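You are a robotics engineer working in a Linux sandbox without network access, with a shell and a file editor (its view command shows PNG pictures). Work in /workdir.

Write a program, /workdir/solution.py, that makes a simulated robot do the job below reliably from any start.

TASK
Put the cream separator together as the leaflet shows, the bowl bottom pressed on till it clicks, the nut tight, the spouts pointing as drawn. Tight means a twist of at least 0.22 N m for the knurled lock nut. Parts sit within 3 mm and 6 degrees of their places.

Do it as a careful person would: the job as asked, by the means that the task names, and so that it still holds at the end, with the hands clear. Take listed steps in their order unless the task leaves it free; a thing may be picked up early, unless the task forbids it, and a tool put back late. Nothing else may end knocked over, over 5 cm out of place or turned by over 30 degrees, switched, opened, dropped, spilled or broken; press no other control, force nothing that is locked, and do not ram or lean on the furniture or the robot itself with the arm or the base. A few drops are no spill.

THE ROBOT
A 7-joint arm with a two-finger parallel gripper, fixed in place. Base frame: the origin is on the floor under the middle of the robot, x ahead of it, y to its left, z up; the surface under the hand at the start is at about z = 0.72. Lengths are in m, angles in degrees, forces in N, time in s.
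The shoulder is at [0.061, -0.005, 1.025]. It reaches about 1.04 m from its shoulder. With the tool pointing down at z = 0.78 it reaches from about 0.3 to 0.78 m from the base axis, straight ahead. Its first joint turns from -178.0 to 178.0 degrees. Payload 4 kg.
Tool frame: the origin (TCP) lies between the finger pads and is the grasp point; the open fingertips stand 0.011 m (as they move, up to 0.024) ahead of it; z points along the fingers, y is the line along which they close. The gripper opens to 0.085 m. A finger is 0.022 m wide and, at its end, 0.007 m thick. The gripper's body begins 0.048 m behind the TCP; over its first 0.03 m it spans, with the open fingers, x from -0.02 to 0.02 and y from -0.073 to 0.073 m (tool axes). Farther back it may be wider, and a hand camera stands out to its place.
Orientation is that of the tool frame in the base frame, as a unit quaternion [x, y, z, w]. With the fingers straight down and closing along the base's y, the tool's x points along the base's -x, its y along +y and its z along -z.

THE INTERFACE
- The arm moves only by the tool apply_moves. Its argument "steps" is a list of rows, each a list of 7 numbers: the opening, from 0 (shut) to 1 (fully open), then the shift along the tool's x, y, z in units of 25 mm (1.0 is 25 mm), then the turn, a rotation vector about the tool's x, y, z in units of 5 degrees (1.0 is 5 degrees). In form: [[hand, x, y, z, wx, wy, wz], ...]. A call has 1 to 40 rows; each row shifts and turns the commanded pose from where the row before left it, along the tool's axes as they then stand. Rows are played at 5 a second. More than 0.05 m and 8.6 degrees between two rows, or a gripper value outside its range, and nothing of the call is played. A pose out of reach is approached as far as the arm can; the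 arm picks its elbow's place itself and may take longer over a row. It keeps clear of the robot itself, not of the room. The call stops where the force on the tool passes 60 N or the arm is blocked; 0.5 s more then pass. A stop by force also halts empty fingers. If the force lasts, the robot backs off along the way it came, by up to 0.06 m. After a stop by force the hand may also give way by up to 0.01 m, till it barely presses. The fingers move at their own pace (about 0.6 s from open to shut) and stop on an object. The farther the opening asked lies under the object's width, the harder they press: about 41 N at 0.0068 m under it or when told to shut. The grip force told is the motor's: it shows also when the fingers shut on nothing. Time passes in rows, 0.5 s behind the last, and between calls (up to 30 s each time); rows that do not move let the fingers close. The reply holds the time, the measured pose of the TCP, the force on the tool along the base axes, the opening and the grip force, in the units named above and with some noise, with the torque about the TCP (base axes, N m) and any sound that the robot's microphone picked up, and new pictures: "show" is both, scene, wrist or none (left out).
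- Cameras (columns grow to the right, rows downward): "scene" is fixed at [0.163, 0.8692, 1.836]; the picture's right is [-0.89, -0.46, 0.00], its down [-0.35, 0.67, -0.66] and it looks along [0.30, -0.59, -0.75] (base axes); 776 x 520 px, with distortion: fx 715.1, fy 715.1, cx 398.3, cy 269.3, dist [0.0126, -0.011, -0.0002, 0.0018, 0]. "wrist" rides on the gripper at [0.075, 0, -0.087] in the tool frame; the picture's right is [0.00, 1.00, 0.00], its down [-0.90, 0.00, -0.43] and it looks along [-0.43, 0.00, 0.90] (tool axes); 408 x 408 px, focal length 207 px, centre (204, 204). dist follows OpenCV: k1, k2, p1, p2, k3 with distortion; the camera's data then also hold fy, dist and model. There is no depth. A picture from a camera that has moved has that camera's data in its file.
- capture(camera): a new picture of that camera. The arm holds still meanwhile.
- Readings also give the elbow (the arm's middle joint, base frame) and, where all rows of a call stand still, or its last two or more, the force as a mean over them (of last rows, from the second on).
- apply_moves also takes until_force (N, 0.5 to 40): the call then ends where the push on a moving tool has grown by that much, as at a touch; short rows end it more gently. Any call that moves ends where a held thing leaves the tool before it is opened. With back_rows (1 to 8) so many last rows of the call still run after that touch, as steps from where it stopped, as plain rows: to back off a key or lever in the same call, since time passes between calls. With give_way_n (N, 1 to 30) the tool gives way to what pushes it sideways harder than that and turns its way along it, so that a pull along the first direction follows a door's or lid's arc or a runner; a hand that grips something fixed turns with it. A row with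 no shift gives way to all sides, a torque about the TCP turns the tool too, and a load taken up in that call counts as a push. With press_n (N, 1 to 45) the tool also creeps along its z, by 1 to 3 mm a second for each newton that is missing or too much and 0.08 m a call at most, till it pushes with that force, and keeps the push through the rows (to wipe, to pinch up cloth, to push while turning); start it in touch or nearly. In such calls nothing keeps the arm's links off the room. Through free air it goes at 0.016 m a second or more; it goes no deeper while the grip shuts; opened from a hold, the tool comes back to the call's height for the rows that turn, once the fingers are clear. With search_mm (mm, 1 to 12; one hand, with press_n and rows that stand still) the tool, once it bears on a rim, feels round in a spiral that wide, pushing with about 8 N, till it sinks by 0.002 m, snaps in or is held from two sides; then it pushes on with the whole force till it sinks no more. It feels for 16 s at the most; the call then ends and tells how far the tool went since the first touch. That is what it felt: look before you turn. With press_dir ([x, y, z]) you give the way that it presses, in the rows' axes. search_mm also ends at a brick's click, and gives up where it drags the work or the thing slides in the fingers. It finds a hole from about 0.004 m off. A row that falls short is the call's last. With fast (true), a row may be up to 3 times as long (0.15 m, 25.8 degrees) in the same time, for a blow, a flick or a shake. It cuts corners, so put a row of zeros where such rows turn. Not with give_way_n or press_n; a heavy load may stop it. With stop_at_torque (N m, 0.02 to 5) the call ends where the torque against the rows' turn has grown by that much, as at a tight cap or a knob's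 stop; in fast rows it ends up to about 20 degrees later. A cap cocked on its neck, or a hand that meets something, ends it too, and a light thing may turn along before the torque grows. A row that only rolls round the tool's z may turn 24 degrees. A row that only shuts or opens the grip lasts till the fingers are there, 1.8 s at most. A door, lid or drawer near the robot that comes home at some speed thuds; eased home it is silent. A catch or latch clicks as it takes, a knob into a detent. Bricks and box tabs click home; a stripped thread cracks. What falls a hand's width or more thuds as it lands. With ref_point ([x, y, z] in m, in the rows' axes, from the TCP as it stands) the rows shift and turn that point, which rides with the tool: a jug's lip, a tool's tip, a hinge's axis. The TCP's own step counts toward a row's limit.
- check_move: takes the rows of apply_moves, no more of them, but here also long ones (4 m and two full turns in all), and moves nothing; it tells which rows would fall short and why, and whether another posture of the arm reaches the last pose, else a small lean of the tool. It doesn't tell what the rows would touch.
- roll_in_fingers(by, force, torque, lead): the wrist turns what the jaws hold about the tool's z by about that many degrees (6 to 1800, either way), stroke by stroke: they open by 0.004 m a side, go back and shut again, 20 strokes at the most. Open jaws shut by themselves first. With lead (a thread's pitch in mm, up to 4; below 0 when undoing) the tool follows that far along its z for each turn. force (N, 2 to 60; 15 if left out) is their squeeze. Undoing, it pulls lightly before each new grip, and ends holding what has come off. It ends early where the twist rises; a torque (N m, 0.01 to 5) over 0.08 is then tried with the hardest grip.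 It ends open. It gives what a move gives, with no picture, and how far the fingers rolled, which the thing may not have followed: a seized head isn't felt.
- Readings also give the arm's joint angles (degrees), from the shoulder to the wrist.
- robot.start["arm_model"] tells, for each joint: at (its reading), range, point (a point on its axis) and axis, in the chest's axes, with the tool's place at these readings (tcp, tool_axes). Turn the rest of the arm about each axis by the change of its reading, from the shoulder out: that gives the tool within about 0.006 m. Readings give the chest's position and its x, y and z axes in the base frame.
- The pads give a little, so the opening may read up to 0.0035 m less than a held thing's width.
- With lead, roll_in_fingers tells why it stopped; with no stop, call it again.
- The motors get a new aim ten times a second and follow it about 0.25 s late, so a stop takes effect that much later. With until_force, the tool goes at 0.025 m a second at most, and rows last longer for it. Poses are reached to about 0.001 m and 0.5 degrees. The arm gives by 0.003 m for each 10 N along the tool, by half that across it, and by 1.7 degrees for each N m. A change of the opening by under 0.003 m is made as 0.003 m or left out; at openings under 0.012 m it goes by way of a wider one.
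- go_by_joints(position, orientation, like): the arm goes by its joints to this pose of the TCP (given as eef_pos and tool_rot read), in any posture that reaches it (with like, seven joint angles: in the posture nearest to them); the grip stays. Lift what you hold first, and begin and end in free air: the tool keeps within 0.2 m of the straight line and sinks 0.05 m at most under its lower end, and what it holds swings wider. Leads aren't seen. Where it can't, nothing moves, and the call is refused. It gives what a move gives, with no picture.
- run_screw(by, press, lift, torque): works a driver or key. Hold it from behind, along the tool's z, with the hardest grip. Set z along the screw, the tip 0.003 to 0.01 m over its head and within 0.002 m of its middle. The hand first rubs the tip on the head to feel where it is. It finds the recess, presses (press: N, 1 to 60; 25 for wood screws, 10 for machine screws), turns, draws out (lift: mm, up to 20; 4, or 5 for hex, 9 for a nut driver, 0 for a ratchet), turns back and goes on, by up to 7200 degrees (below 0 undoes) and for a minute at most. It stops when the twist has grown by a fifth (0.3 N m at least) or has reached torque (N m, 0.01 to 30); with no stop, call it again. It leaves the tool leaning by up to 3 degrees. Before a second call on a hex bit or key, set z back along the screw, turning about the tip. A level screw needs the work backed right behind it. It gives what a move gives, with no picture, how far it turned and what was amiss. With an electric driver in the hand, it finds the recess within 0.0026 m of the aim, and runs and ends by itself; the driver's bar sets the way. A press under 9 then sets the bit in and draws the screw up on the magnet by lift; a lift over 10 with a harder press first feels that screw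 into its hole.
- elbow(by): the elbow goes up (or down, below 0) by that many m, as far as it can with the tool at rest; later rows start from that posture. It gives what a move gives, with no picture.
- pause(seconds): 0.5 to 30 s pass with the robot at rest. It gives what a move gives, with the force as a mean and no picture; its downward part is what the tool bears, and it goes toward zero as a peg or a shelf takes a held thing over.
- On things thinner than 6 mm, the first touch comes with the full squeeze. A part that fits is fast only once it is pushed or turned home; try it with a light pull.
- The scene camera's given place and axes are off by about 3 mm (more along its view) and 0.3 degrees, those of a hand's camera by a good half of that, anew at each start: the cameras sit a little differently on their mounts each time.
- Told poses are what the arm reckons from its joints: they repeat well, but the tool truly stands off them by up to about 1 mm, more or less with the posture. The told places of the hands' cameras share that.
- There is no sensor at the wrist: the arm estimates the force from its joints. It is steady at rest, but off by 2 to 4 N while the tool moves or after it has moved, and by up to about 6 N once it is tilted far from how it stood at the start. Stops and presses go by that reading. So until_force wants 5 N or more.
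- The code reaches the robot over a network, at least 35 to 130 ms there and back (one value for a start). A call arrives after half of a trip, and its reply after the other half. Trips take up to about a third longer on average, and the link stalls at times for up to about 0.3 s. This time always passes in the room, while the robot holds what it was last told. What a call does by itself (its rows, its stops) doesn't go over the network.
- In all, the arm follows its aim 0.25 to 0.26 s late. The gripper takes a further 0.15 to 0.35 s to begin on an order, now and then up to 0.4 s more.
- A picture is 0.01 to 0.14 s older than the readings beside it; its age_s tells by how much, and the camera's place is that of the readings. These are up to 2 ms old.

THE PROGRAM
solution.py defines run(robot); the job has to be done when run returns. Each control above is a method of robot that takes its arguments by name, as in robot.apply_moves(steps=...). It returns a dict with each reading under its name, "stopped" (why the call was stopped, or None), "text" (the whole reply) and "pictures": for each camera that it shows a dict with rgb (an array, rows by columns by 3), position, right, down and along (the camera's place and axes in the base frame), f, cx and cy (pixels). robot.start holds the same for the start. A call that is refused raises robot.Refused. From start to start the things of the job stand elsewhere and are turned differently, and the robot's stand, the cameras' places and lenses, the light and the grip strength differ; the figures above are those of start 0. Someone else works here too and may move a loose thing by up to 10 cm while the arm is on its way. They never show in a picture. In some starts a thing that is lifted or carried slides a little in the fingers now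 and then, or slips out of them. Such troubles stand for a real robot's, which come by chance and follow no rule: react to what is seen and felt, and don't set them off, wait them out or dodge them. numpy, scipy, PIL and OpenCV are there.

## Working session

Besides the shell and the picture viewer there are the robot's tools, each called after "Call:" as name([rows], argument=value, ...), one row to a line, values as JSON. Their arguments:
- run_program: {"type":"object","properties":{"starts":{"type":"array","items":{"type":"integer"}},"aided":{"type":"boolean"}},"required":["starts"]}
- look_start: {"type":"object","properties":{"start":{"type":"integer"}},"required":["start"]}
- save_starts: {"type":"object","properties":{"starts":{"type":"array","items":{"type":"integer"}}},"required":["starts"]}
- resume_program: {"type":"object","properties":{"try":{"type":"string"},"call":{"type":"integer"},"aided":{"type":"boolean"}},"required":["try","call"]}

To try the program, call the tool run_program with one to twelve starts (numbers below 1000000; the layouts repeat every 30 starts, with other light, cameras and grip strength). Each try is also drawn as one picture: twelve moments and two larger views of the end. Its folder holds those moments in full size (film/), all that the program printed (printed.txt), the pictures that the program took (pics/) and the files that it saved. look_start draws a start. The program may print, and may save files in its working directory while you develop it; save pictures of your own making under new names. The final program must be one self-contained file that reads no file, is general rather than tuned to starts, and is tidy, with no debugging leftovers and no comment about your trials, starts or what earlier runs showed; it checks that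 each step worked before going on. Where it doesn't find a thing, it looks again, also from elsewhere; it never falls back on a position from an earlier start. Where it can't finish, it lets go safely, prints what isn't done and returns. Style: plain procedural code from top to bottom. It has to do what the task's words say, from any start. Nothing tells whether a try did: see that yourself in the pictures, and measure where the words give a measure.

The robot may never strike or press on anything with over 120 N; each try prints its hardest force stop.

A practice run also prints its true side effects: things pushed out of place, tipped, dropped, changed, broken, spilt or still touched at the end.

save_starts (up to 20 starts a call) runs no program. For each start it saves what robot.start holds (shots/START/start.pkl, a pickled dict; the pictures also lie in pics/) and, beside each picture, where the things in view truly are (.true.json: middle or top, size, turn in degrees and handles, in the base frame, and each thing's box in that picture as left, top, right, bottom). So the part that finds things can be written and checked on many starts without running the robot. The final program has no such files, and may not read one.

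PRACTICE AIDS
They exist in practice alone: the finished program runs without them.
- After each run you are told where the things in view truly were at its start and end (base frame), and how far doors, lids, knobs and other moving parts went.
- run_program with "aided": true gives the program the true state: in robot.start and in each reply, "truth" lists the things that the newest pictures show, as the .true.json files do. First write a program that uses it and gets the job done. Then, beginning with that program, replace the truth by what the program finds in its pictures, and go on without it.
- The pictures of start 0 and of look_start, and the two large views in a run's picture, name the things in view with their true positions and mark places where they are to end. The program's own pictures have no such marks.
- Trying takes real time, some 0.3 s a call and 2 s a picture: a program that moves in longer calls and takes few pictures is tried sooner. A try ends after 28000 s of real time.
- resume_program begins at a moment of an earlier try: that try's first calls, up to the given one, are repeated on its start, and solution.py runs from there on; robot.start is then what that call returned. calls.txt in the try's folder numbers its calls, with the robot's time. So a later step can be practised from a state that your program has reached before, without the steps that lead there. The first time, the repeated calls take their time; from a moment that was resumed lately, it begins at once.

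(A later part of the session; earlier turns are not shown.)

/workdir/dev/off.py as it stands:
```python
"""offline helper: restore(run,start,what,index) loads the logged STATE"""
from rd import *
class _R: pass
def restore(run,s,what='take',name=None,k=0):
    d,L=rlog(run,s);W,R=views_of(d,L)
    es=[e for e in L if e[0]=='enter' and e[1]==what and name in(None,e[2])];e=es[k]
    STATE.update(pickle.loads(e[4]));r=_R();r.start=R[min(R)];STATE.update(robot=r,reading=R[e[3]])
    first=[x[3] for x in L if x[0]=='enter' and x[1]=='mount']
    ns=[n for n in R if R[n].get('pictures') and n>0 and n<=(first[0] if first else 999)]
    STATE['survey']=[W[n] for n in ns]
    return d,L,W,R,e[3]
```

```bash
cd /workdir/dev; cat src/g_plan.py src/h_look.py
```

```text
def thing_named(name):
    return next(thing for thing in STATE["things"] if thing["name"] == name)


def tower():
    """The base and the parts that are on it."""
    return [thing for thing in STATE["things"] if thing["done"]]


def tower_top():
    return max(thing["frame"][2, 3] + PARTS[thing["name"]]["height"] for thing in tower())


def seat_of(thing):
    """Where the part belongs: on the part that takes it and, within their play, on the separator's axis."""
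    seat = SEATS[thing["name"]]
    place, bowl = thing_named(seat["on"])["frame"][:2, 3], thing_named("bowl bottom")
    if bowl["done"]:
        drift = bowl["frame"][:2, 3] - place
        place = place + drift * (1 if seat["on"] == "bowl hood" else MM / max(np.linalg.norm(drift), MM))
    discs = sum(other["name"] == thing["name"] and other is not thing for other in tower())
    return pose([*place, TABLE + (seat["height"] + discs * DISC_STEP) * MM],
                rot_z(heading(thing_named("base")["frame"]) + seat.get("points", 0)))


def on_tower(thing):
    return apart(thing["frame"], thing_named("base")["frame"]) < 0.03 and thing["frame"][2, 3] > TABLE + 0.06


def holds(frame, grip, tilt, side):
    """Poses of the tool, in the frame of a part that lies so, that grip it at this tilt from all around."""
    waist = np.array([0, side * grip.get("wall", 0), grip["waist"]]) * MM
    found = []
    for turn in range(0, 360, 10):
        hold = pose(axes=rot_z(turn)) @ pose(waist, rot([0, -np.radians(tilt), 0])) @ DOWN
        lower_corner = -np.clip(14 * (frame @ hold)[2, 0], -5, 5)
        found.append(hold @ pose(-np.array([lower_corner, 0, fingertip(grip["width"] * MM) / MM - grip["depth"]]) * MM))
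    return np.array(found)


def approach(frame, target):
    """The direction from which the tool comes to this pose to grip a part that lies so."""
    way = frame[:3, 2] if lean(frame) < 25 else UP - target[:3, 2]
    return way / np.linalg.norm(way)


def crowding(gap):
    """The cost of passing things this closely."""
    return np.where(gap < 0.001, 55 - 4 * gap / MM, 6 * np.maximum(1 - gap / 0.02, 0) ** 2)


def twisting(tools):
    """The cost of turning the camera away from the hand's outer side."""
    return np.array([(wrap(heading(at @ DOWN) - bearing(at)) / 100) ** 2 for at in tools])


def clearance_at_tower(tools, width, thing):
    """The room for the hand at the separator, which only its fingers may come close to."""
    balls = hand_balls(width)
    body = clearance(tools, balls[balls[:, 3] > 0.02], [thing])
    return np.where(body < 0.001, body, clearance(tools, balls, tower() + [thing]))


def plan_seating(thing, grip, hold):
    """How to turn the seat's frame for a part held in this way: the cost and the part's pose, or None."""
    seat = seat_of(thing)
    slant = lean(hold @ DOWN)
    if slant > SEATS[thing["name"]].get("slant", 30) + 12:
        return None
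    over = max(tower_top() - seat[2, 3], 0) + 0.035
    turns = [0] if "points" in SEATS[thing["name"]] else np.arange(0, 360, 15) + bearing(seat) - heading(seat)
    frames = np.array([seat @ pose(axes=rot_z(turn)) for turn in turns])
    tools = frames @ hold
    costs = crowding(clearance_at_tower(tools, grip["width"] * MM, thing)) + twisting(tools) + slant / 10
    for i in np.argsort(costs):
        if costs[i] < 55 and reachable([tools[i], shifted(tools[i], UP * over)]):
            return costs[i], frames[i]
    return None


def plan_setting_down(thing, grip, hold):
    """Where to let go of a part held in this way, in the open and if possible so that it comes to stand upright.

    Gives the cost and the part's pose, or None.
    """
    name = thing["name"]
    balls = np.vstack([hand_balls((grip["width"] + grip["play"]) * MM), part_balls(name, inverse(hold))])
    spots = apply(STATE["table"], np.array([(x, y, 0.02) for x in np.arange(-0.2, 0.16, 0.05)
                                            for y in np.arange(-0.45, 0.46, 0.05)]))
    room = room_around(np.stack([spots, spots + UP * 0.2], 1), np.array([0, 0.04]), [thing])
    spot_costs = 8 * np.exp((PARTS[name]["radius"] - room) / 0.04)
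    spot_costs += 4 * np.linalg.norm(spots - thing["frame"][:3, 3], axis=1)
    spot_costs += 20 * np.maximum(np.linalg.norm((spots - SHOULDER)[:, :2], axis=1) - 0.62, 0)
    tilts = [(12 + abs(tilt) / 6, side * tilt) for tilt in (0, 20, 40, 52, 64) for side in (1, -1)][1:]
    if name in ("lock nut", "bowl hood") and lean(thing["frame"]) > 120:
        tilts += [(20, 90), (20, -90)]
    postures = [(cost, rot(hold[:3, 1] * np.radians(tilt))) for cost, tilt in tilts]
    frames, costs = [], []
    for cost, axes in postures + [(42, thing["frame"][:3, :3])]:
        heights = apply(pose(axes=axes) @ hold, balls[:, :3])[:, 2] - balls[:, 3] - 0.006 * (balls[:, 3] > 0.01)
        drop = extent(name, pose(axes=axes))[0] - heights.min()
        for i in np.argsort(spot_costs)[:16] if drop < 0.04 and lean(pose(axes=axes) @ hold @ DOWN) < 80 else []:
            frames += [pose([*spots[i, :2], TABLE + TRAY - heights.min()], rot_z(turn) @ axes) for turn in range(0, 360, 20)]
            costs += 18 * [cost + drop / 0.004 + spot_costs[i]]
    if not frames:
        return None
    tools = np.array(frames) @ hold
    costs = costs + crowding(clearance(tools, balls, [thing])) + twisting(tools)
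    for i in np.argsort(costs)[:300]:
        if costs[i] < 55 and reachable([tools[i], shifted(tools[i], UP * 0.06)]):
            return costs[i], frames[i]
    return None


def fingertips(grip):
    """The corners of the area in the tool frame that the fingertips sweep as they take this grip."""
    return np.array([(x, side * y * MM, fingertip(grip["width"] * MM)) for x in (-0.0112, 0.0112) for side in (-1, 1)
                     for y in (grip["width"] / 2, (grip["width"] + grip["play"]) / 2 + 9)])


def ground_gap(thing, tools, corners, views):
    """How far these corners of the tool stay over the table, or over a mat where the views show no wood."""
    points = np.vstack([apply(at, corners) for at in tools])
    spots = np.c_[points[:, :2], np.full(len(points), TABLE + TRAY)]
    votes = np.zeros(len(points))
    for view in views if points[:, 2].min() < TABLE + TRAY + 0.003 else []:
        free = in_sight(view, spots) & ~behind_part(thing["name"], thing["frame"], spots, camera(view)[:3, 3])
        colours = sample(view["rgb"], project(view, spots)[None])[0] + 0.02
        votes += free * np.sign(colours[:, 0] / colours[:, 1] - 1.04)
    return (points[:, 2] - TABLE - TRAY * (votes <= 0)).reshape(len(tools), -1).min(1)


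def cost_of_taking(thing, grip, tools, views):
    """What speaks against gripping the part with the tool at each of these poses."""
    width = (grip["width"] + grip["play"]) * MM
    racks = [rack for rack in STATE["racks"] if apart(rack["frame"], thing["frame"]) < 0.007]
    gaps = []
    for back in (0, 0.03, 0.06):
        poses = [shifted(at, approach(thing["frame"], at) * back) for at in tools]
        gaps.append(clearance_at_tower(poses, width, thing) if on_tower(thing) else
                    clearance(poses, hand_balls(width), [thing] + racks))
    costs = crowding(np.min(gaps, 0)) + crowding(8 * (ground_gap(thing, tools, fingertips(grip), views) + 0.0022))
    costs += twisting(tools) + [lean(at @ DOWN) / 10 for at in tools]
    if any(rack["name"] == "rails" for rack in racks):
        costs += 60 * (tools[:, :3, 1] @ STATE["table"][:3, 1]) ** 2
    for tried in thing["tried"]:
        costs += 4 * np.maximum(tools[:, :3, 0] @ tried[:3, 0], 0) ** 8
    return costs


def plan_grip(thing, views):
    """The grip, and the tool's pose in the part's frame, that suit best both taking the part and placing it."""
    frame = thing["frame"]
    options = []
    for rank, grip in enumerate(GRIPS[thing["name"]]):
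        for tilt in (0, 10, 20, 30, -15, -30, *range(45, 181, 15), *range(-45, -180, -15)):
            near_enough = abs(tilt) <= grip["slant"] and abs(abs(tilt) - lean(frame)) < 72
            for side in ((1, -1) if "wall" in grip else (1,)) if near_enough else ():
                around = holds(frame, grip, tilt, side)
                costs = cost_of_taking(thing, grip, frame @ around, views) + 2 * rank
                options += [(cost, grip, hold, (rank, tilt, side)) for cost, hold in zip(costs, around)]
    least, best, ends = 75, (None, None), {}
    for cost, grip, hold, kind in sorted(options, key=lambda option: option[0]):
        target = frame @ hold
        if cost + ends.get(kind, 0) < least and reachable([target, shifted(target, approach(frame, target) * 0.07)]):
            end = plan_seating(thing, grip, hold) or plan_setting_down(thing, grip, hold) or [99]
            if "mark" not in PARTS[thing["name"]] or end[0] == 99:
                ends[kind] = end[0]
            if cost + end[0] < least:
                least, best = cost + end[0], (grip, hold)
    return best
def cover_for(thing):
    """The other things near this one, which may hide some of it."""
    return [(other["name"], other["frame"]) for other in STATE["things"]
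            if other is not thing and other["frame"] is not None and apart(other["frame"], thing["frame"]) < 0.15]


def look_from(place, tilt=0):
    """A picture with the hand at this place, or as far over it as it needs for room."""
    for extra in np.arange(0, 0.25, 0.03):
        target = in_reach(hand_over(place + UP * extra, tilt))
        if target is not None and hand_clearance([target])[0] > 0.025 and reachable([target]):
            return [look()] if travel(target) is None else []
    return []


def look_around(place, height):
    """Pictures of a place from four sides."""
    views = []
    for out, left, tilt in ((-0.13, 0, 20), (-0.04, -0.1, 10), (0.04, 0, 0), (-0.04, 0.1, 10)):
        views += look_from([*place[:2], height] + rot_z(bearing(pose(place))) @ [out, left, 0], tilt)
    return views


def sweep(shift=0.0):
    """Pictures of the whole table, in two rows from its right to its left."""
    views = []
    for front, right, tilt in ((0.15, -0.13, 0), (0.15, -0.38, 0), (-0.02, -0.36, 15), (-0.04, -0.1, 15),
                               (-0.04, 0.12, 15), (-0.02, 0.33, 15), (0.15, 0.35, 0), (0.15, 0.11, 0)):
        views += look_from(apply(STATE["table"], np.array([front + shift, right - shift, 0.27])), tilt)
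    return views


def note_racks():
    """Notes the pegs and rails that the parts start on; the grid of pegs has a spare one in its far corner."""
    for thing in STATE["things"]:
        frame, rack = thing["frame"], PARTS[thing["name"]].get("rack")
        if rack and frame is not None and abs(frame[2, 3] - TABLE - rack * MM) < 0.006:
            name = "rails" if thing["name"] == "rubber ring" else "peg"
            STATE["racks"].append(dict(name=name, frame=pose([*frame[:2, 3], TABLE])))
    discs = [thing["frame"] for thing in STATE["things"] if thing["name"] == "cone disc" and thing["frame"] is not None]
    if discs:
        corner = np.min([(inverse(STATE["table"]) @ frame)[:2, 3] for frame in discs], 0)
        STATE["racks"].append(dict(name="peg", frame=STATE["table"] @ pose([*corner, 0])))


def scan_table(views):
    return scan(views, STATE["table"] @ pose([-0.36, -0.63, 0]), (0.63, 1.26, 0.12))


def scan_around(views, place, low, high):
    return scan(views, pose([place[0] - 0.16, place[1] - 0.16, low]), (0.32, 0.32, high - low))


def best_of(found):
    return max([(0.3, None), *found], key=lambda candidate: candidate[0])


def survey():
    """Finds the base, then looks over the table around it and finds the leaflet and the parts."""
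    views, base, ahead = [], None, (pose([0.25, -0.45, TABLE]), (0.6, 0.95, 0.1))
    for x, y in ((0.45, 0.1), (0.45, -0.15), (0.35, 0.35), (0.55, 0.0), (0.35, -0.3)):
        views += look_from([x, y, 1.03], 8)
        if views:
            calibrate(views)
            base = best_of(candidates("base", scan(views, *ahead), (TABLE, TABLE), (0,)))[1]
        if base is not None:
            break
    else:
        return "the base was not found"
    STATE["table"] = pose([*base[:2, 3], TABLE], rot_z(heading(base)))
    scene = make_view(STATE["robot"].start["pictures"]["scene"])
    STATE["leaflet"] = find_leaflet(views + [scene], STATE["table"])
    for shift in (0, 0.06):
        views += sweep(shift)
        calibrate(views)
        frames = find_parts(["base"] + ORDER, scan_table(views))
        STATE["leaflet"] = find_leaflet(views + [scene], STATE["table"])
        if all(frame is not None for frame in frames):
            break
    for thing, frame in zip(STATE["things"], frames):
        thing["frame"] = frame
    base = thing_named("base")["frame"] = base if frames[0] is None else frames[0]
    STATE["table"] = pose([*base[:2, 3], TABLE], rot_z(heading(base)))
    STATE["survey"] = views
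    note_racks()
    return None


def compare(name, guess, views, narrow, wide, cover=()):
    """Fits the part where it is expected and also freely: the better pose, its score, and whether it was expected."""
    near, near_score, _ = fit(name, guess, views, *narrow, 0, cover)
    free, free_score, _ = max((fit(name, guess, views, *np.multiply(wide, scale), 0, cover) for scale in (0.4, 1)),
                              key=lambda result: result[1])
    return (near, near_score, True) if near_score > free_score - 0.07 else (free, free_score, False)


def refit_lying(thing, views, shift, tilt):
    """Fits a thing that lies about; takes it to lie level on the table, a mat or its rack if that fits as well."""
    name, cover, spin = thing["name"], cover_for(thing), 2 * ("mark" in PARTS[thing["name"]])
    frame, score, _ = fit(name, thing["frame"], views, shift, 2, tilt, spin, cover)
    askew = min(lean(frame), 180 - lean(frame))
    if askew < 20:
        guess = levelled(name, frame)
        levels = np.array([TABLE, TABLE + TRAY, TABLE + PARTS[name].get("rack", 0) * MM, seat_of(thing)[2, 3]])
        guess = shifted(guess, UP * min(levels - extent(name, guess)[0], key=abs))
        flat, flat_score, _ = fit(name, guess, views, 1.5, 0.2, 0.2, spin / 2, cover)
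        if flat_score > score - (0.1 if askew < 8 else 0.04):
            frame, score = flat, flat_score
    if score > SEEN:
        thing["frame"] = shifted(frame, UP * max(TABLE - extent(name, frame)[0], 0))
    return score > SEEN


def refit_held(view):
    """Measures where the held part sits in the hand, in which it may have slid or swung."""
    thing = STATE["held"]
    name, expected = thing["name"], view["tool"] @ STATE["grip"]
    frame, score, _ = compare(name, expected, [view], (1, 0.8, 0.4), (3, 6, 8))
    if score < 0.5:
        pads = view["tool"] @ pose(UP * 0.015)
        guesses = [expected @ pose(-UP * slide) for slide in np.arange(0.01, PARTS[name]["height"] / 2 + 0.015, 0.01)]
        guesses += [pads @ pose(axes=rot([0, swing, 0])) @ inverse(pads) @ expected for swing in (-0.5, -0.25, 0.25, 0.5)]
        other, other_score, _ = max((fit(name, guess, [view], 3, 5, 6) for guess in guesses), key=lambda f: f[1])
        if other_score > score + 0.08:
            frame, score = other, other_score
    if score > 0.3:
        thing["frame"], STATE["grip"] = frame, inverse(view["tool"]) @ frame
    return score > 0.3


def refit_support(support, view):
    """Measures the part of the separator that is to take the held one; tells whether it is where it was."""
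    cover = [(STATE["held"]["name"], view["tool"] @ STATE["grip"])] + cover_for(support)
    old = pose(support["frame"][:3, 3], rot_z(heading(support["frame"])))
    frame, score, _ = fit(support["name"], old, [view], 2, 0.2, 0.1, support["name"] == "base", cover)
    if score < SEEN or apart(frame, old) > 0.0025:
        return False
    support["frame"] = shifted(frame, (old - frame)[:3, 3] * [0.5, 0.5, 0])
    return True


def find_tower():
    """Looks for the separator from all sides, and moves all its parts along if it has been moved."""
    mark = [thing for thing in tower() if PARTS[thing["name"]]["radius"] > 0.05][-1]
    name, old = mark["name"], mark["frame"]
    views = []
    for height in (0.14, 0.22):
        views += look_around(old[:3, 3], tower_top() + height)
        box = scan_around(views, old[:3, 3], old[2, 3], old[2, 3] + PARTS[name]["height"] + 0.01)
        frame = best_of(candidates(name, box, (old[2, 3], old[2, 3]), (0,)))[1]
        if frame is not None:
            turn = wrap(heading(frame) - heading(old)) * ("mark" in PARTS[name])
            for thing in tower() if apart(frame, old) > 0.002 else []:
                thing["frame"] = pose([*frame[:2, 3], 0], rot_z(turn)) @ pose([*-old[:2, 3], 0]) @ thing["frame"]
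            return True
    return False


def sits_at(thing, seat, views):
    """Whether the views show the part in this seat; notes where they show it."""
    name, thing["frame"] = thing["name"], seat
    frame, score, expected = compare(name, seat, views, (1, 1, 0.5), (3, 5, 6), cover_for(thing))
    close = apart(frame, seat) < 0.0028 and (frame - seat)[2, 3] < 0.003 and lean(frame) * PARTS[name]["radius"] < 0.13
    seated = score > SEEN and (expected or close)
    thing["frame"] = pose([*frame[:2, 3], seat[2, 3]], rot_z(heading(seat))) if seated else frame
    return seated


def lying_among(thing, box, rests, others):
    """Merits and poses of the matches for the part in the box, any way up among these other things."""
    known = [(other["name"], other["frame"]) for other in others if other is not thing and other["frame"] is not None]
    slant = max(grip["slant"] for grip in GRIPS[thing["name"]])
    leans = [range(0, 49, 12), range(60, 109, 12), range(120, 181, 12)][:3 if slant > 90 else 2]
    return [match for tilts in leans for match in candidates(thing["name"], box, rests, tilts, known)]


def lying_around(thing, place):
    """The matches for the part on the table around this place."""
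    box = scan_around(look_around(place, 0.93), place, TABLE, TABLE + 0.14)
    return lying_among(thing, box, (TABLE, TABLE + 0.033), STATE["things"])


def lying_on_tower(thing):
    """The matches for the part in its seat, or askew over it; a disc must not be the one below."""
    name, seat = thing["name"], seat_of(thing)
    top = max(tower_top(), seat[2, 3])
    views = look_around(seat[:3, 3], top + PARTS[name]["height"] + 0.04)
    depths = (0, NUT_TRAVEL, NUT_TRAVEL / 2) if name == "lock nut" else (0,)
    if any(sits_at(thing, shifted(seat, -UP * depth * MM), views) for depth in depths):
        own, below = (fit(name, shifted(seat, UP * height * MM), views, 1, 0.1, 0.3, 0, cover_for(thing))[1]
                      for height in (1, 1 - DISC_STEP))
        if "disc" in name and below > own:
            return []
        match = tint_match(name, thing["frame"], views, True)
        thing["seated"] = match > CERTAIN and name != "bowl bottom"
        if match > CERTAIN:
            return [(1.0, thing["frame"])]
    box = scan_around(views, seat[:3, 3], seat[2, 3] - 0.006, top + PARTS[name]["height"] + 0.03)
    return lying_among(thing, box, (seat[2, 3] - 0.003, top), [])


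def right_way_up(name, frame, last):
    """Tells apart the like faces of the nut by how it lay last, and those of the float by its knob."""
    if name == "lock nut" and frame[:3, 2] @ (UP if last is None else last[:3, 2]) < 0:
        return turned_over(name, frame)
    if name == "float" and abs(frame[2, 2]) > 0.8:
        upright = frame if frame[2, 2] > 0 else turned_over(name, frame)
        upright, _, knob = fit(name, upright, look_around(frame[:3, 3], frame[2, 3] + 0.08), 2, 3, 3)
        return upright if knob > 0.13 else turned_over(name, upright)
    return frame


def find_again(thing):
    """Looks for a part on the separator if it was lost there, around where it was last, then all over the table."""
    last, found = thing["frame"], []
    thing.update(frame=None, seated=False)
    set_opening(SPAN)
    if last is not None and apart(last, seat_of(thing)) < 0.1:
        found += lying_on_tower(thing)
        thing["frame"] = None
    if last is not None and best_of(found)[0] < CERTAIN:
        found += lying_around(thing, last[:3, 3])
    for shift in (0.03, -0.03):
        if best_of(found)[0] < CERTAIN:
            hints = lying_among(thing, scan_table(sweep(shift)), (TABLE, TABLE + 0.033), STATE["things"])
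            for _ in range(4):
                hint = max([(0, None), *hints], key=lambda match: match[0])[1]
                if hint is not None and best_of(found)[0] < CERTAIN:
                    found += lying_around(thing, hint[:3, 3])
                    hints = [match for match in hints if apart(match[1], hint) > 0.08]
    frame = best_of(found)[1]
    thing["frame"] = frame if frame is None or thing["seated"] else right_way_up(thing["name"], frame, last)
    return frame is not None
```

```bash
cd /workdir/dev; cat x3.py; echo ------; cat res.py; echo -----; cat hook.py; echo ----; cat drop.py; echo; cat t40.py
```

```text
def run(robot):
    resume(robot)
    try:
        STATE["setbacks"]=0;things=STATE["things"]
        STATE["survey"]=sweep()
        th=things[len(tower())]
        # pick the flat disc several times, setting it down in other places in between
        for k in range(4):
            t=grasp(th) or lift(th); print(k,t,_f(th["frame"]),STATE["reading"]["width"])
            empty_hand(); find_again(th); print(_f(th["frame"]))
        print(mount(th)); print(mount(things[len(tower())]))
        empty_hand();look()
    finally: _pk.dump(_L,open('log.pkl','wb'))
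------
"""res.py RUN START CALL experiment.py : builds solution.py that resumes with the STATE last logged at or before CALL"""
import sys,base64,subprocess,pickle
run,s,n,ex=int(sys.argv[1]),sys.argv[2],int(sys.argv[3]),sys.argv[4]
d=f'/workdir/runs/{run:03d}_start{s}';L=pickle.load(open(d+'/log.pkl','rb'))
e=[e for e in L if e[0]=='enter' and e[3]<=n][-1];print('state from',e[1:4])
am=[e for e in L if e[0]=='call'][0][4].get('arm_model')
open('_res.py','w').write(f'''
import base64
def resume(robot):
    prepare_parts();STATE.update(_pk.loads(base64.b64decode({base64.b64encode(e[4])!r})))
    robot.start.setdefault('arm_model',{am!r})
    STATE.update(robot=robot,reading=robot.start,survey=[]);_N[0]={n}
    if {e[3]!=n}: STATE['aim']=tool();STATE['opening']={[x for x in L if x[0]=='call' and x[1]<=n and 'steps' in x[3]][-1][3]['steps'][-1][0]}
    _L.append(('call',{n},'start',{{}},_slim(robot.start)))
'''+open(ex).read())
subprocess.run(['./build.sh','hook.py','_res.py'])
-----


# ---- development logging ----
import pickle as _pk, time as _tm
_L=[];_N=[0];_T={}
def _f(f): return f"({f[0,3]*1000:.1f},{f[1,3]*1000:.1f},{f[2,3]*1000:.1f})l{lean(f):.1f}h{heading(f):.0f}"
def _say(*a): _L.append(('say',' '.join(str(x) for x in a)))
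def _slim(r): return {k:({c:{a:b for a,b in p.items() if a!='rgb'} for c,p in v.items()} if k=='pictures' and v else v) for k,v in r.items()}
_call=call
def call(control,**a):
    r=_call(control,**a);_N[0]+=1
    _L.append(('call',_N[0],control,a,_slim(r)))
    return r
_mv=make_view
def make_view(*a,**k): return dict(_mv(*a,**k),n=_N[0])
_fit=fit
def fit(name,guess,views,*a,**k):
    r=_fit(name,guess,views,*a,**k)
    if not _T.get('quiet'): _L.append(('fit',name,guess,[v.get('n') for v in views],a,k,r[0],r[1],STATE['mount']))
    return r
def _wrap(n,quiet=False,res=lambda r:r,always=False):
    f=globals()[n]
    def g(*a,**k):
        q=_T.get('quiet');_T['quiet']=quiet or q
        nm=a[0]['name'] if a and isinstance(a[0],dict) and 'name' in a[0] else a[0] if a and isinstance(a[0],str) else ''
        if not quiet: _L.append(('enter',n,nm,_N[0],_pk.dumps({x:y for x,y in STATE.items() if x not in('robot','reading','survey')})))
        t=_tm.process_time();r=f(*a,**k);_T['quiet']=q
        if not q or always: _say(n,nm,'->',res(r),f'cpu {_tm.process_time()-t:.1f}')
        if n in('mount','survey'): _pk.dump(_L,open('log.pkl','wb'))
        return r
    globals()[n]=g
for _n in 'survey grasp lift put set_down check tighten align centre find_again find_tower sits_at make_room take_off mount'.split(): _wrap(_n)
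_wrap('calibrate',True);_wrap('find_parts',True,lambda r:[None if f is None else _f(f) for f in r]);_wrap('find_leaflet',True,_f)
_wrap('plan_grip',True,lambda r:None if r[0] is None else f"w{r[0]['width']} d{r[0]['depth']} "+_f(r[1]@DOWN))
_wrap('plan_setting_down',True,lambda r:r and (round(float(r[0]),1),_f(r[1])))
_wrap('turned_to_mark',True,lambda r:(_f(r[0]),round(heading(r[0]),1),round(r[1],2)))
_wrap('candidates',True,lambda r:[(round(float(m),2),_f(f)) for m,f in sorted(r,key=lambda c:-c[0])[:3]])
_sa=step_aside
def step_aside():
    a=tool();r=_sa()
    if apart(a,tool())>0.005: _say('aside ->',_f(a@DOWN),_f(tool()@DOWN),r);print('stepped aside')
    return r
_run=run
def run(robot):
    _L.append(('call',0,'start',{},_slim(robot.start)))
    try: _run(robot)
    finally: _pk.dump(_L,open('log.pkl','wb'))
----


# ---- practice only: lets go of some parts on their way ----
_D={}
_carry=carry_over_seat;_travel=travel
def carry_over_seat(thing):
    if not _D:
        rng=_D['rng']=np.random.default_rng(int(abs(STATE['table'][0,3]*1e7+STATE['table'][1,3]*1e6))+SEED)
        _D['names']=list(rng.choice(NAMES,COUNT,replace=False));print('drops:',*_D['names'],sep=' / ')
    _D['now']=thing['name'] in _D['names'] and (thing['name']!='cone disc' or _D['rng'].random()<0.4)
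    try: return _carry(thing)
    finally: _D['now']=False
def travel(target):
    if not _D.get('now') or target is None or not STATE['held']: return _travel(target)
    way=way_to(target,False)
    if not way: return _travel(target)
    _D['now']=False;_D['names'].remove(STATE['held']['name'])
    pts=[tool()]+[s for s,_ in way];k=int(np.argmax([apart(a,b) for a,b in zip(pts,pts[1:])]))
    for s,a in way[:k]: swing(s,a)
    f=_D['rng'].uniform(0.05,0.85);a0=np.array(STATE['reading']['joint angles']);mid=a0+(way[k][1]-a0)*f
    swing(arm_at(mid)[0],mid)
    v=(arm_at(mid+(way[k][1]-a0)*0.02)[0]-arm_at(mid)[0])[:3,3];v=tool()[:3,:3].T@v/np.linalg.norm(v)*_D['rng'].uniform(0.1,0.45)
    op=min((STATE['jaws']['width']+_D['rng'].uniform(2,8))*MM/SPAN,1)
    feel('apply_moves',steps=[[op,*v.tolist(),0,0,0]]*4);_say('dropped',STATE['held']['name'],'->',_f(tool()@STATE['grip']))
    call('apply_moves',steps=[[op,0,0,0,0,0,0]]*3)
    call('apply_moves',steps=still(3))
    return 'the held thing left the tool (practice)'
SEED=0;COUNT=4
NAMES=["bowl bottom","rubber ring","cone disc","top disc","bowl hood","lock nut","skim milk spout","cream spout","float chamber","float","milk tank","tap pin"]

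from off import *
def test(run,s,k):
    d,L=rlog(run,s);W,R=views_of(d,L)
    i=[j for j,e in enumerate(L) if e[0]=='enter' and e[1]=='find_again' and e[2]=='cone disc'][k]
    j=next(j for j in range(i,len(L)) if L[j][0]=='say' and L[j][1].startswith('find_again'))
    ns=[e[1] for e in L[i:j] if e[0]=='call' and e[1] in R][-4:]
    e=next(e for e in L[j:] if e[0]=='enter');STATE.update(pickle.loads(e[4]));th=STATE['things'][len(tower())]
    views=[W[n] for n in ns];f=th['frame']
    t=min((t for t in R[ns[-1]]['truth'] if t['name']=='cone disc'),key=lambda t:np.linalg.norm(np.array(t['centre'])-f[:3,3]))
    other=f@pose(UP*0.0018)@DOWN
    print(run,k,'true',t['tilt'],*[f"| {fmt(r[0])} q{r[1]:.2f} in{r[2]:.2f}" for r in (fit('cone disc',g,views,1,1,2) for g in (f,other))])
    print('    ',[x[1][22:150] for x in L[i:j] if x[0]=='say' and x[1].startswith('cand')][-1])
for k in range(4): test(32,38,k)
for k in range(2): test(28,38,k)
```

```bash
cd /workdir/dev; cat slips.py | head -30; ls /workdir/runs | sed 's/_start.*//' | uniq -c | tail -25 | tr '\n' ' '; cat src/c_geom.py | sed -n 1,95p
```

```text
"""slips.py RUNS..: each loss of a held part, with the grip it had"""
from rd import *
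for run in sys.argv[1:]:
  for d in sorted(glob.glob(f'/workdir/runs/{int(run):03d}_start*')):
    try: L=pickle.load(open(d+'/log.pkl','rb'))
    except: continue
    g='';n=0;prev=None;w=None
    for e in L:
        if e[0]=='say' and e[1].startswith('plan_grip'): g=e[1].split(' cpu')[0][10:]
        if e[0]=='call':
            r=e[4]
            if (r['stopped'] and 'left the tool' in r['stopped']) or 'thud' in (r.get('heard') or ''):
                print(d[-11:],e[1],e[2][:5],g,'| w',round(prev['width']*1000,1),round(prev['gripper_force']),'z',r['eef_pos'][2],r.get('heard'),(r['stopped'] or '')[:12])
            prev=r
        if e[0]=='say' and ('not in the hand' in e[1] or 'missed it' in e[1]) and e[1].split()[0]=='put': print(d[-11:],'  ',g,'|',e[1][:60])
     12 008       2 009       1 010       1 011       1 012       1 013       1 014       1 015       1 016       1 017       8 018       8 019       4 020      12 021      10 022       1 023       1 024       1 025       1 026       8 027      10 028       1 029       1 030       1 031       1 032 def rot(vector):
    return cv2.Rodrigues(np.asarray(vector, float))[0]


def rot_z(degrees):
    return rot(UP * np.radians(degrees))


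def rotvec(matrix):
    return Rotation.from_matrix(matrix).as_rotvec()


def pose(position=(0, 0, 0), axes=np.eye(3)):
    frame = np.eye(4)
    frame[:3, :3], frame[:3, 3] = axes, position
    return frame


def inverse(frame):
    return pose(-frame[:3, :3].T @ frame[:3, 3], frame[:3, :3].T)


def apply(frame, points):
    return points @ frame[:3, :3].T + frame[:3, 3]


def shifted(frame, by):
    return pose(frame[:3, 3] + by, frame[:3, :3])


def at_height(frame, height):
    return shifted(frame, UP * (height - frame[2, 3]))


def wrap(degrees):
    return (degrees + 180) % 360 - 180


def heading(frame):
    return np.degrees(np.arctan2(frame[1, 0] - frame[0, 1], frame[0, 0] + frame[1, 1]))


def lean(frame):
    return np.degrees(np.arccos(np.clip(frame[2, 2], -1, 1)))


def apart(a, b):
    return np.linalg.norm(a[:2, 3] - b[:2, 3])


def circle(radius, height, count):
    angle = np.linspace(0, 2 * np.pi, count, endpoint=False)
    return np.c_[radius * np.cos(angle), radius * np.sin(angle), np.full(count, height)]


def middle(name, frame):
    return apply(frame, UP * PARTS[name]["height"] / 2)


def turned_over(name, frame):
    return frame @ pose(UP * PARTS[name]["height"]) @ DOWN


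def levelled(name, frame):
    """The part turned about its middle, by the least that makes its axis plumb."""
    way = np.cross(frame[:3, 2], UP * np.sign(frame[2, 2]))
    axes = rot(way * np.arcsin(min(np.linalg.norm(way), 1)) / (np.linalg.norm(way) + 1e-9)) @ frame[:3, :3]
    return pose(middle(name, frame) - axes[:, 2] * PARTS[name]["height"] / 2, axes)


def extent(name, frame):
    """The heights of the part's lowest and highest point."""
    radius, height = np.transpose(PARTS[name]["solid"]) * MM
    centres, out = frame[2, 3] + height * frame[2, 2], radius * np.hypot(*frame[:2, 2])
    return (centres - out).min(), (centres + out).max()


def fingertip(width):
    """How far the fingertips stand ahead of the TCP at this opening."""
    return np.sqrt(0.0571 ** 2 - (width / 2 - 0.0049) ** 2) - 0.0325


def hand_boxes(width):
    """Pads, finger links and body of the gripper as boxes (low and high corner) in the tool frame."""
    tip, gap = fingertip(width), width / 2
    boxes = [((-0.02, -0.073, -0.1), (0.02, 0.073, -0.053))]
    for half, near, far, back, front in ((0.0112, 0, 0.0075, 0.042, 0), (0.0112, 0, 0.015, 0.05, 0.022),
                                         (0.0135, 0.005, 0.036, 0.075, 0.046)):
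        boxes.append(((-half, gap + near, tip - back), (half, gap + far, tip - front)))
        boxes.append(((-half, -gap - far, tip - back), (half, -gap - near, tip - front)))
    return np.array(boxes)
```

```bash
cd /workdir/dev; sed -n '/^def candidates/,/^def /p' src/e_find.py
```

```text
def candidates(name, box, rests, tilts, known=None):
    """Poses at which the box may hold this part, each with a merit from 0 to 1.

    With a list of the things whose places are known, the part may lie anyhow between them.
    """
    found, anyhow = [], known is not None
    for guess in likely_poses(name, box, rests, tilts, 20 if anyhow else 14 if PARTS[name]["radius"] < 0.04 else 6):
        if any(np.linalg.norm((middle(name, guess) - middle(*other))[:2]) < 0.7 * PARTS[other[0]]["radius"]
               for other in known or []):
            continue
        cover = [other for other in known or [] if apart(other[1], guess) < 0.16]
        showing = [view for view in box["views"] if in_sight(view, apply(guess, PARTS[name]["points"])).mean() > 0.3]
        showing = sorted(showing, key=lambda view: apart(camera(view), guess))[:4]
        starts = [(guess, 6), (levelled(name, guess), 2) if abs(guess[2, 2]) > 0.94 else (guess, 12)]
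        frame, score, inner = max((fit(name, start, showing, 3, 3, tilt, 0, cover) for start, tilt in starts),
                                  key=lambda result: result[1])
        match = tint_match(name, frame, showing if anyhow else showing[:3], anyhow)
        if anyhow and score * match > 0.2:
            frame, score, inner = max((frame, score, inner), fit(name, frame, showing, 2, 2, 8, 0, cover),
                                      key=lambda result: result[1])
            shown = sum(in_sight(view, apply(frame, PARTS[name]["points"])).mean() for view in showing)
            match *= min(shown / 2, 1) * (1.25 if lean(frame) < 25 and inner > 0.12 else 1)
        if "mark" in PARTS[name] and score * match > 0.25:
            frame = turned_to_mark(name, frame, showing, cover)[0]
            score = fit(name, frame, showing, 1, 1, 1, 1, cover)[1]
        lowest = extent(name, frame)[0]
        astray = max(abs(lowest - np.clip(lowest, *rests)) - 0.005, 0)
        found.append((score * match * np.exp(-(astray / 0.005) ** 2), frame))
    return [(merit, frame) for merit, frame in found if merit > 0.25]


def find_parts(names, box):
```

```bash
cd /workdir/dev; python3 slips.py 19 20 21 22 27 28 2>&1 | cut -c1-150 | head -70
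```

```text
/019_start8    bowl bottom -> (0.0,0.0,46.5)l0.0h-140 | put bowl bottom -> it is not in the hand cpu 0.1
/019_start8 283 go_by top disc -> (-1.3,-1.1,36.3)l10.0h40 | w 21.9 41 z 0.9237 thud the held thi
/019_start8 431 apply float chamber -> (-9.2,-52.2,39.5)l0.0h170 | w 2.7 37 z 0.8358 None stopped in r
/019_start9 462 go_by tap pin -> (0.0,0.0,102.4)l0.0h-130 | w 20.0 36 z 1.1412 thud the held thi
/019_start9 481 go_by tap pin -> (0.0,0.0,102.4)l0.0h-130 | w 85.1 0 z 0.9899 thud, thud 
/020_start4    lock nut -> w32 d1 (-4.5,-5.3,29.0)l30.0h50 | put lock nut -> it is not in the hand cpu 0.1
021_start22 395 go_by float -> w56 d6 (0.0,0.0,22.9)l10.0h70 | w 55.6 44 z 0.877 None the held thi
022_start14 30 apply bowl bottom -> w15.4 d12 (0.2,0.1,46.8)l10.0h40 | w 15.6 35 z 0.8445 None stopped in r
022_start14 400 apply float chamber -> w4 d11 (-0.0,53.0,39.5)l0.0h0 | w 4.4 35 z 0.7967 None stopped in r
022_start15    top disc -> w22 d5 (0.0,5.2,35.6)l20.0h-90 | put top disc -> the fingers missed it cpu 1.1
022_start15 313 apply lock nut -> w32 d4.5 (0.9,0.3,26.1)l10.0h-160 | w 31.7 0 z 0.8159 None stopped in r
022_start15    lock nut -> w32 d4.5 (0.9,0.3,26.1)l10.0h-160 | put lock nut -> it is not in the hand cpu 1.7
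022_start15 334 apply lock nut -> w32 d1 (-1.3,0.8,29.6)l10.0h-30 | w 32.4 27 z 0.8202 None stopped in r
022_start16 277 go_by lock nut -> w32 d-1 (-3.2,8.7,29.9)l30.0h-70 | w 31.5 56 z 0.9061 thud the held thi
022_start16 301 go_by lock nut -> w32 d4.5 (-0.0,-0.0,26.0)l0.0h40 | w 31.5 56 z 0.9084 thud the held thi
022_start23 299 apply lock nut -> w32 d1 (-2.1,-2.5,29.8)l20.0h50 | w 32.5 32 z 0.9071 thud 
022_start24 238 go_by top disc -> w22 d5 (-1.7,-1.4,36.3)l0.0h-140 | w 22.0 32 z 0.9237 None the held thi
022_start24 483 go_by float -> w56 d6 (2.1,5.8,22.2)l45.0h-110 | w 55.2 26 z 0.8607 thud the held thi
/027_start0 388 apply float chamber -> w4 d11 (-18.1,-49.8,39.5)l0.0h160 | w 4.4 38 z 0.9756 thud 
027_start23 32 apply bowl bottom -> w15.4 d12 (0.0,0.0,46.5)l0.0h-160 | w 15.5 36 z 0.9019 thud 
027_start23 438 apply float chamber -> w4 d11 (0.0,-53.0,39.5)l0.0h180 | w 4.3 36 z 0.967 thud 
027_start23 489 apply float -> w56 d6 (0.1,0.1,23.5)l20.0h-140 | w 55.2 31 z 0.9618 thud 
027_start23 575 apply tap pin -> w19 d9 (0.0,0.0,102.4)l0.0h-130 | w 19.5 34 z 1.1241 thud 
027_start24 328 apply skim milk spout -> w4 d8 (34.1,-40.6,86.5)l0.0h-140 | w 4.0 35 z 0.9974 thud, thud 
027_start25 458 apply skim milk spout -> w4 d8 (26.5,-45.9,86.5)l0.0h-150 | w 3.6 40 z 0.9915 thud, thud 
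027_start26 54 apply rubber ring -> w6 d4.5 (28.4,-0.0,22.1)l0.0h-90 | w 6.0 52 z 0.7871 None stopped in r
027_start26 208 apply cone disc -> w50 d8 (0.0,0.0,13.9)l0.0h-160 | w 48.8 42 z 0.9607 thud 
027_start26 375 apply cream spout -> w4 d9 (18.1,-49.8,37.5)l0.0h-160 | w 4.4 51 z 0.9359 thud 
027_start27 333 apply bowl hood -> w60 d8 (-0.0,-0.0,26.8)l0.0h30 | w 59.2 44 z 0.9232 thud 
027_start27 645 apply float -> w56 d6 (-0.0,-0.0,22.9)l10.0h-150 | w 55.2 44 z 0.9322 thud 
027_start27 671 go_by float -> w56 d6 (-2.4,-13.5,7.9)l90.0h80 | w 55.6 44 z 0.9491 thud the held thi
027_start27 672 apply float -> w56 d6 (-2.4,-13.5,7.9)l90.0h80 | w 47.2 0 z 0.9497 thud, thud 
027_start28 34 apply bowl bottom -> w15.4 d12 (0.0,-0.0,46.5)l0.0h180 | w 18.5 0 z 0.902 thud 
027_start29 31 apply bowl bottom -> w15.4 d12 (-0.0,-0.0,46.5)l0.0h-140 | w 15.7 36 z 0.8623 thud 
028_start35 205 apply cone disc -> w50 d8 (0.0,0.0,13.9)l0.0h-160 | w 48.8 41 z 0.7776 None stopped in r
028_start35 433 apply float chamber -> w4 d11 (34.1,40.6,39.5)l0.0h140 | w 4.3 39 z 0.7899 None stopped in r
028_start38 316 go_by cone disc -> w50 d8 (0.0,0.0,13.9)l0.0h-150 | w 49.6 32 z 0.9143 thud the held thi
028_start38 345 apply cone disc -> w50 d-1.5 (-0.0,0.0,23.4)l0.0h120 | w 42.4 2 z 0.7503 None stopped in r
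028_start38    cone disc -> w50 d-1.5 (-0.0,0.0,23.4)l0.0h100 | put cone disc -> the fingers missed it cpu 1.7
028_start38    cone disc -> w50 d-1.5 (-0.0,0.0,23.4)l0.0h130 | put cone disc -> the fingers missed it cpu 1.8
028_start38 406 apply cone disc -> w50 d-1.5 (-0.3,1.5,23.5)l10.0h-80 | w 60.0 0 z 0.7467 None stopped in r
028_start38    cone disc -> w50 d-1.5 (-0.3,1.5,23.5)l10.0h-80 | put cone disc -> the fingers missed it cpu 1.7
028_start38    cone disc -> w50 d-1.5 (-0.0,-0.0,23.4)l0.0h90 | put cone disc -> the fingers missed it cpu 1.5
028_start38    cone disc -> w50 d-1.5 (-1.0,1.2,23.5)l10.0h-50 | put cone disc -> the fingers missed it cpu 1.7
028_start38    cone disc -> w50 d-1.5 (-0.0,0.0,23.4)l0.0h120 | put cone disc -> the fingers missed it cpu 1.6
028_start38    cone disc -> w50 d-1.5 (0.0,1.5,23.5)l10.0h-90 | put cone disc -> the fingers missed it cpu 1.7
028_start38    cone disc -> w50 d-1.5 (-0.0,-0.0,23.4)l0.0h90 | put cone disc -> the fingers missed it cpu 1.6
028_start38    cone disc -> w50 d-1.5 (-1.0,1.2,23.5)l10.0h-50 | put cone disc -> the fingers missed it cpu 1.6
028_start38    cone disc -> w50 d-1.5 (0.0,1.5,23.5)l10.0h-90 | put cone disc -> the fingers missed it cpu 1.6
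028_start38    cone disc -> w50 d-1.5 (-0.0,0.0,23.4)l0.0h120 | put cone disc -> the fingers missed it cpu 1.6
028_start38    cone disc -> w50 d-1.5 (-0.0,-0.0,23.4)l0.0h90 | put cone disc -> the fingers missed it cpu 1.7
028_start38    cone disc -> w50 d-1.5 (-2.0,2.4,23.7)l20.0h-50 | put cone disc -> the fingers missed it cpu 1.7
028_start38 634 apply cone disc -> w50 d-1.5 (0.0,1.5,23.5)l10.0h-90 | w 60.4 0 z 0.7475 None stopped in r
028_start38    cone disc -> w50 d-1.5 (0.0,1.5,23.5)l10.0h-90 | put cone disc -> the fingers missed it cpu 1.7
028_start40 322 apply skim milk spout -> w4 d8 (9.2,52.2,86.5)l0.0h-10 | w 3.2 44 z 0.8318 None stopped in r
028_start57 347 apply cream spout -> w4 d9 (26.5,-45.9,37.5)l0.0h-150 | w 7.3 0 z 0.8067 None stopped in r
```

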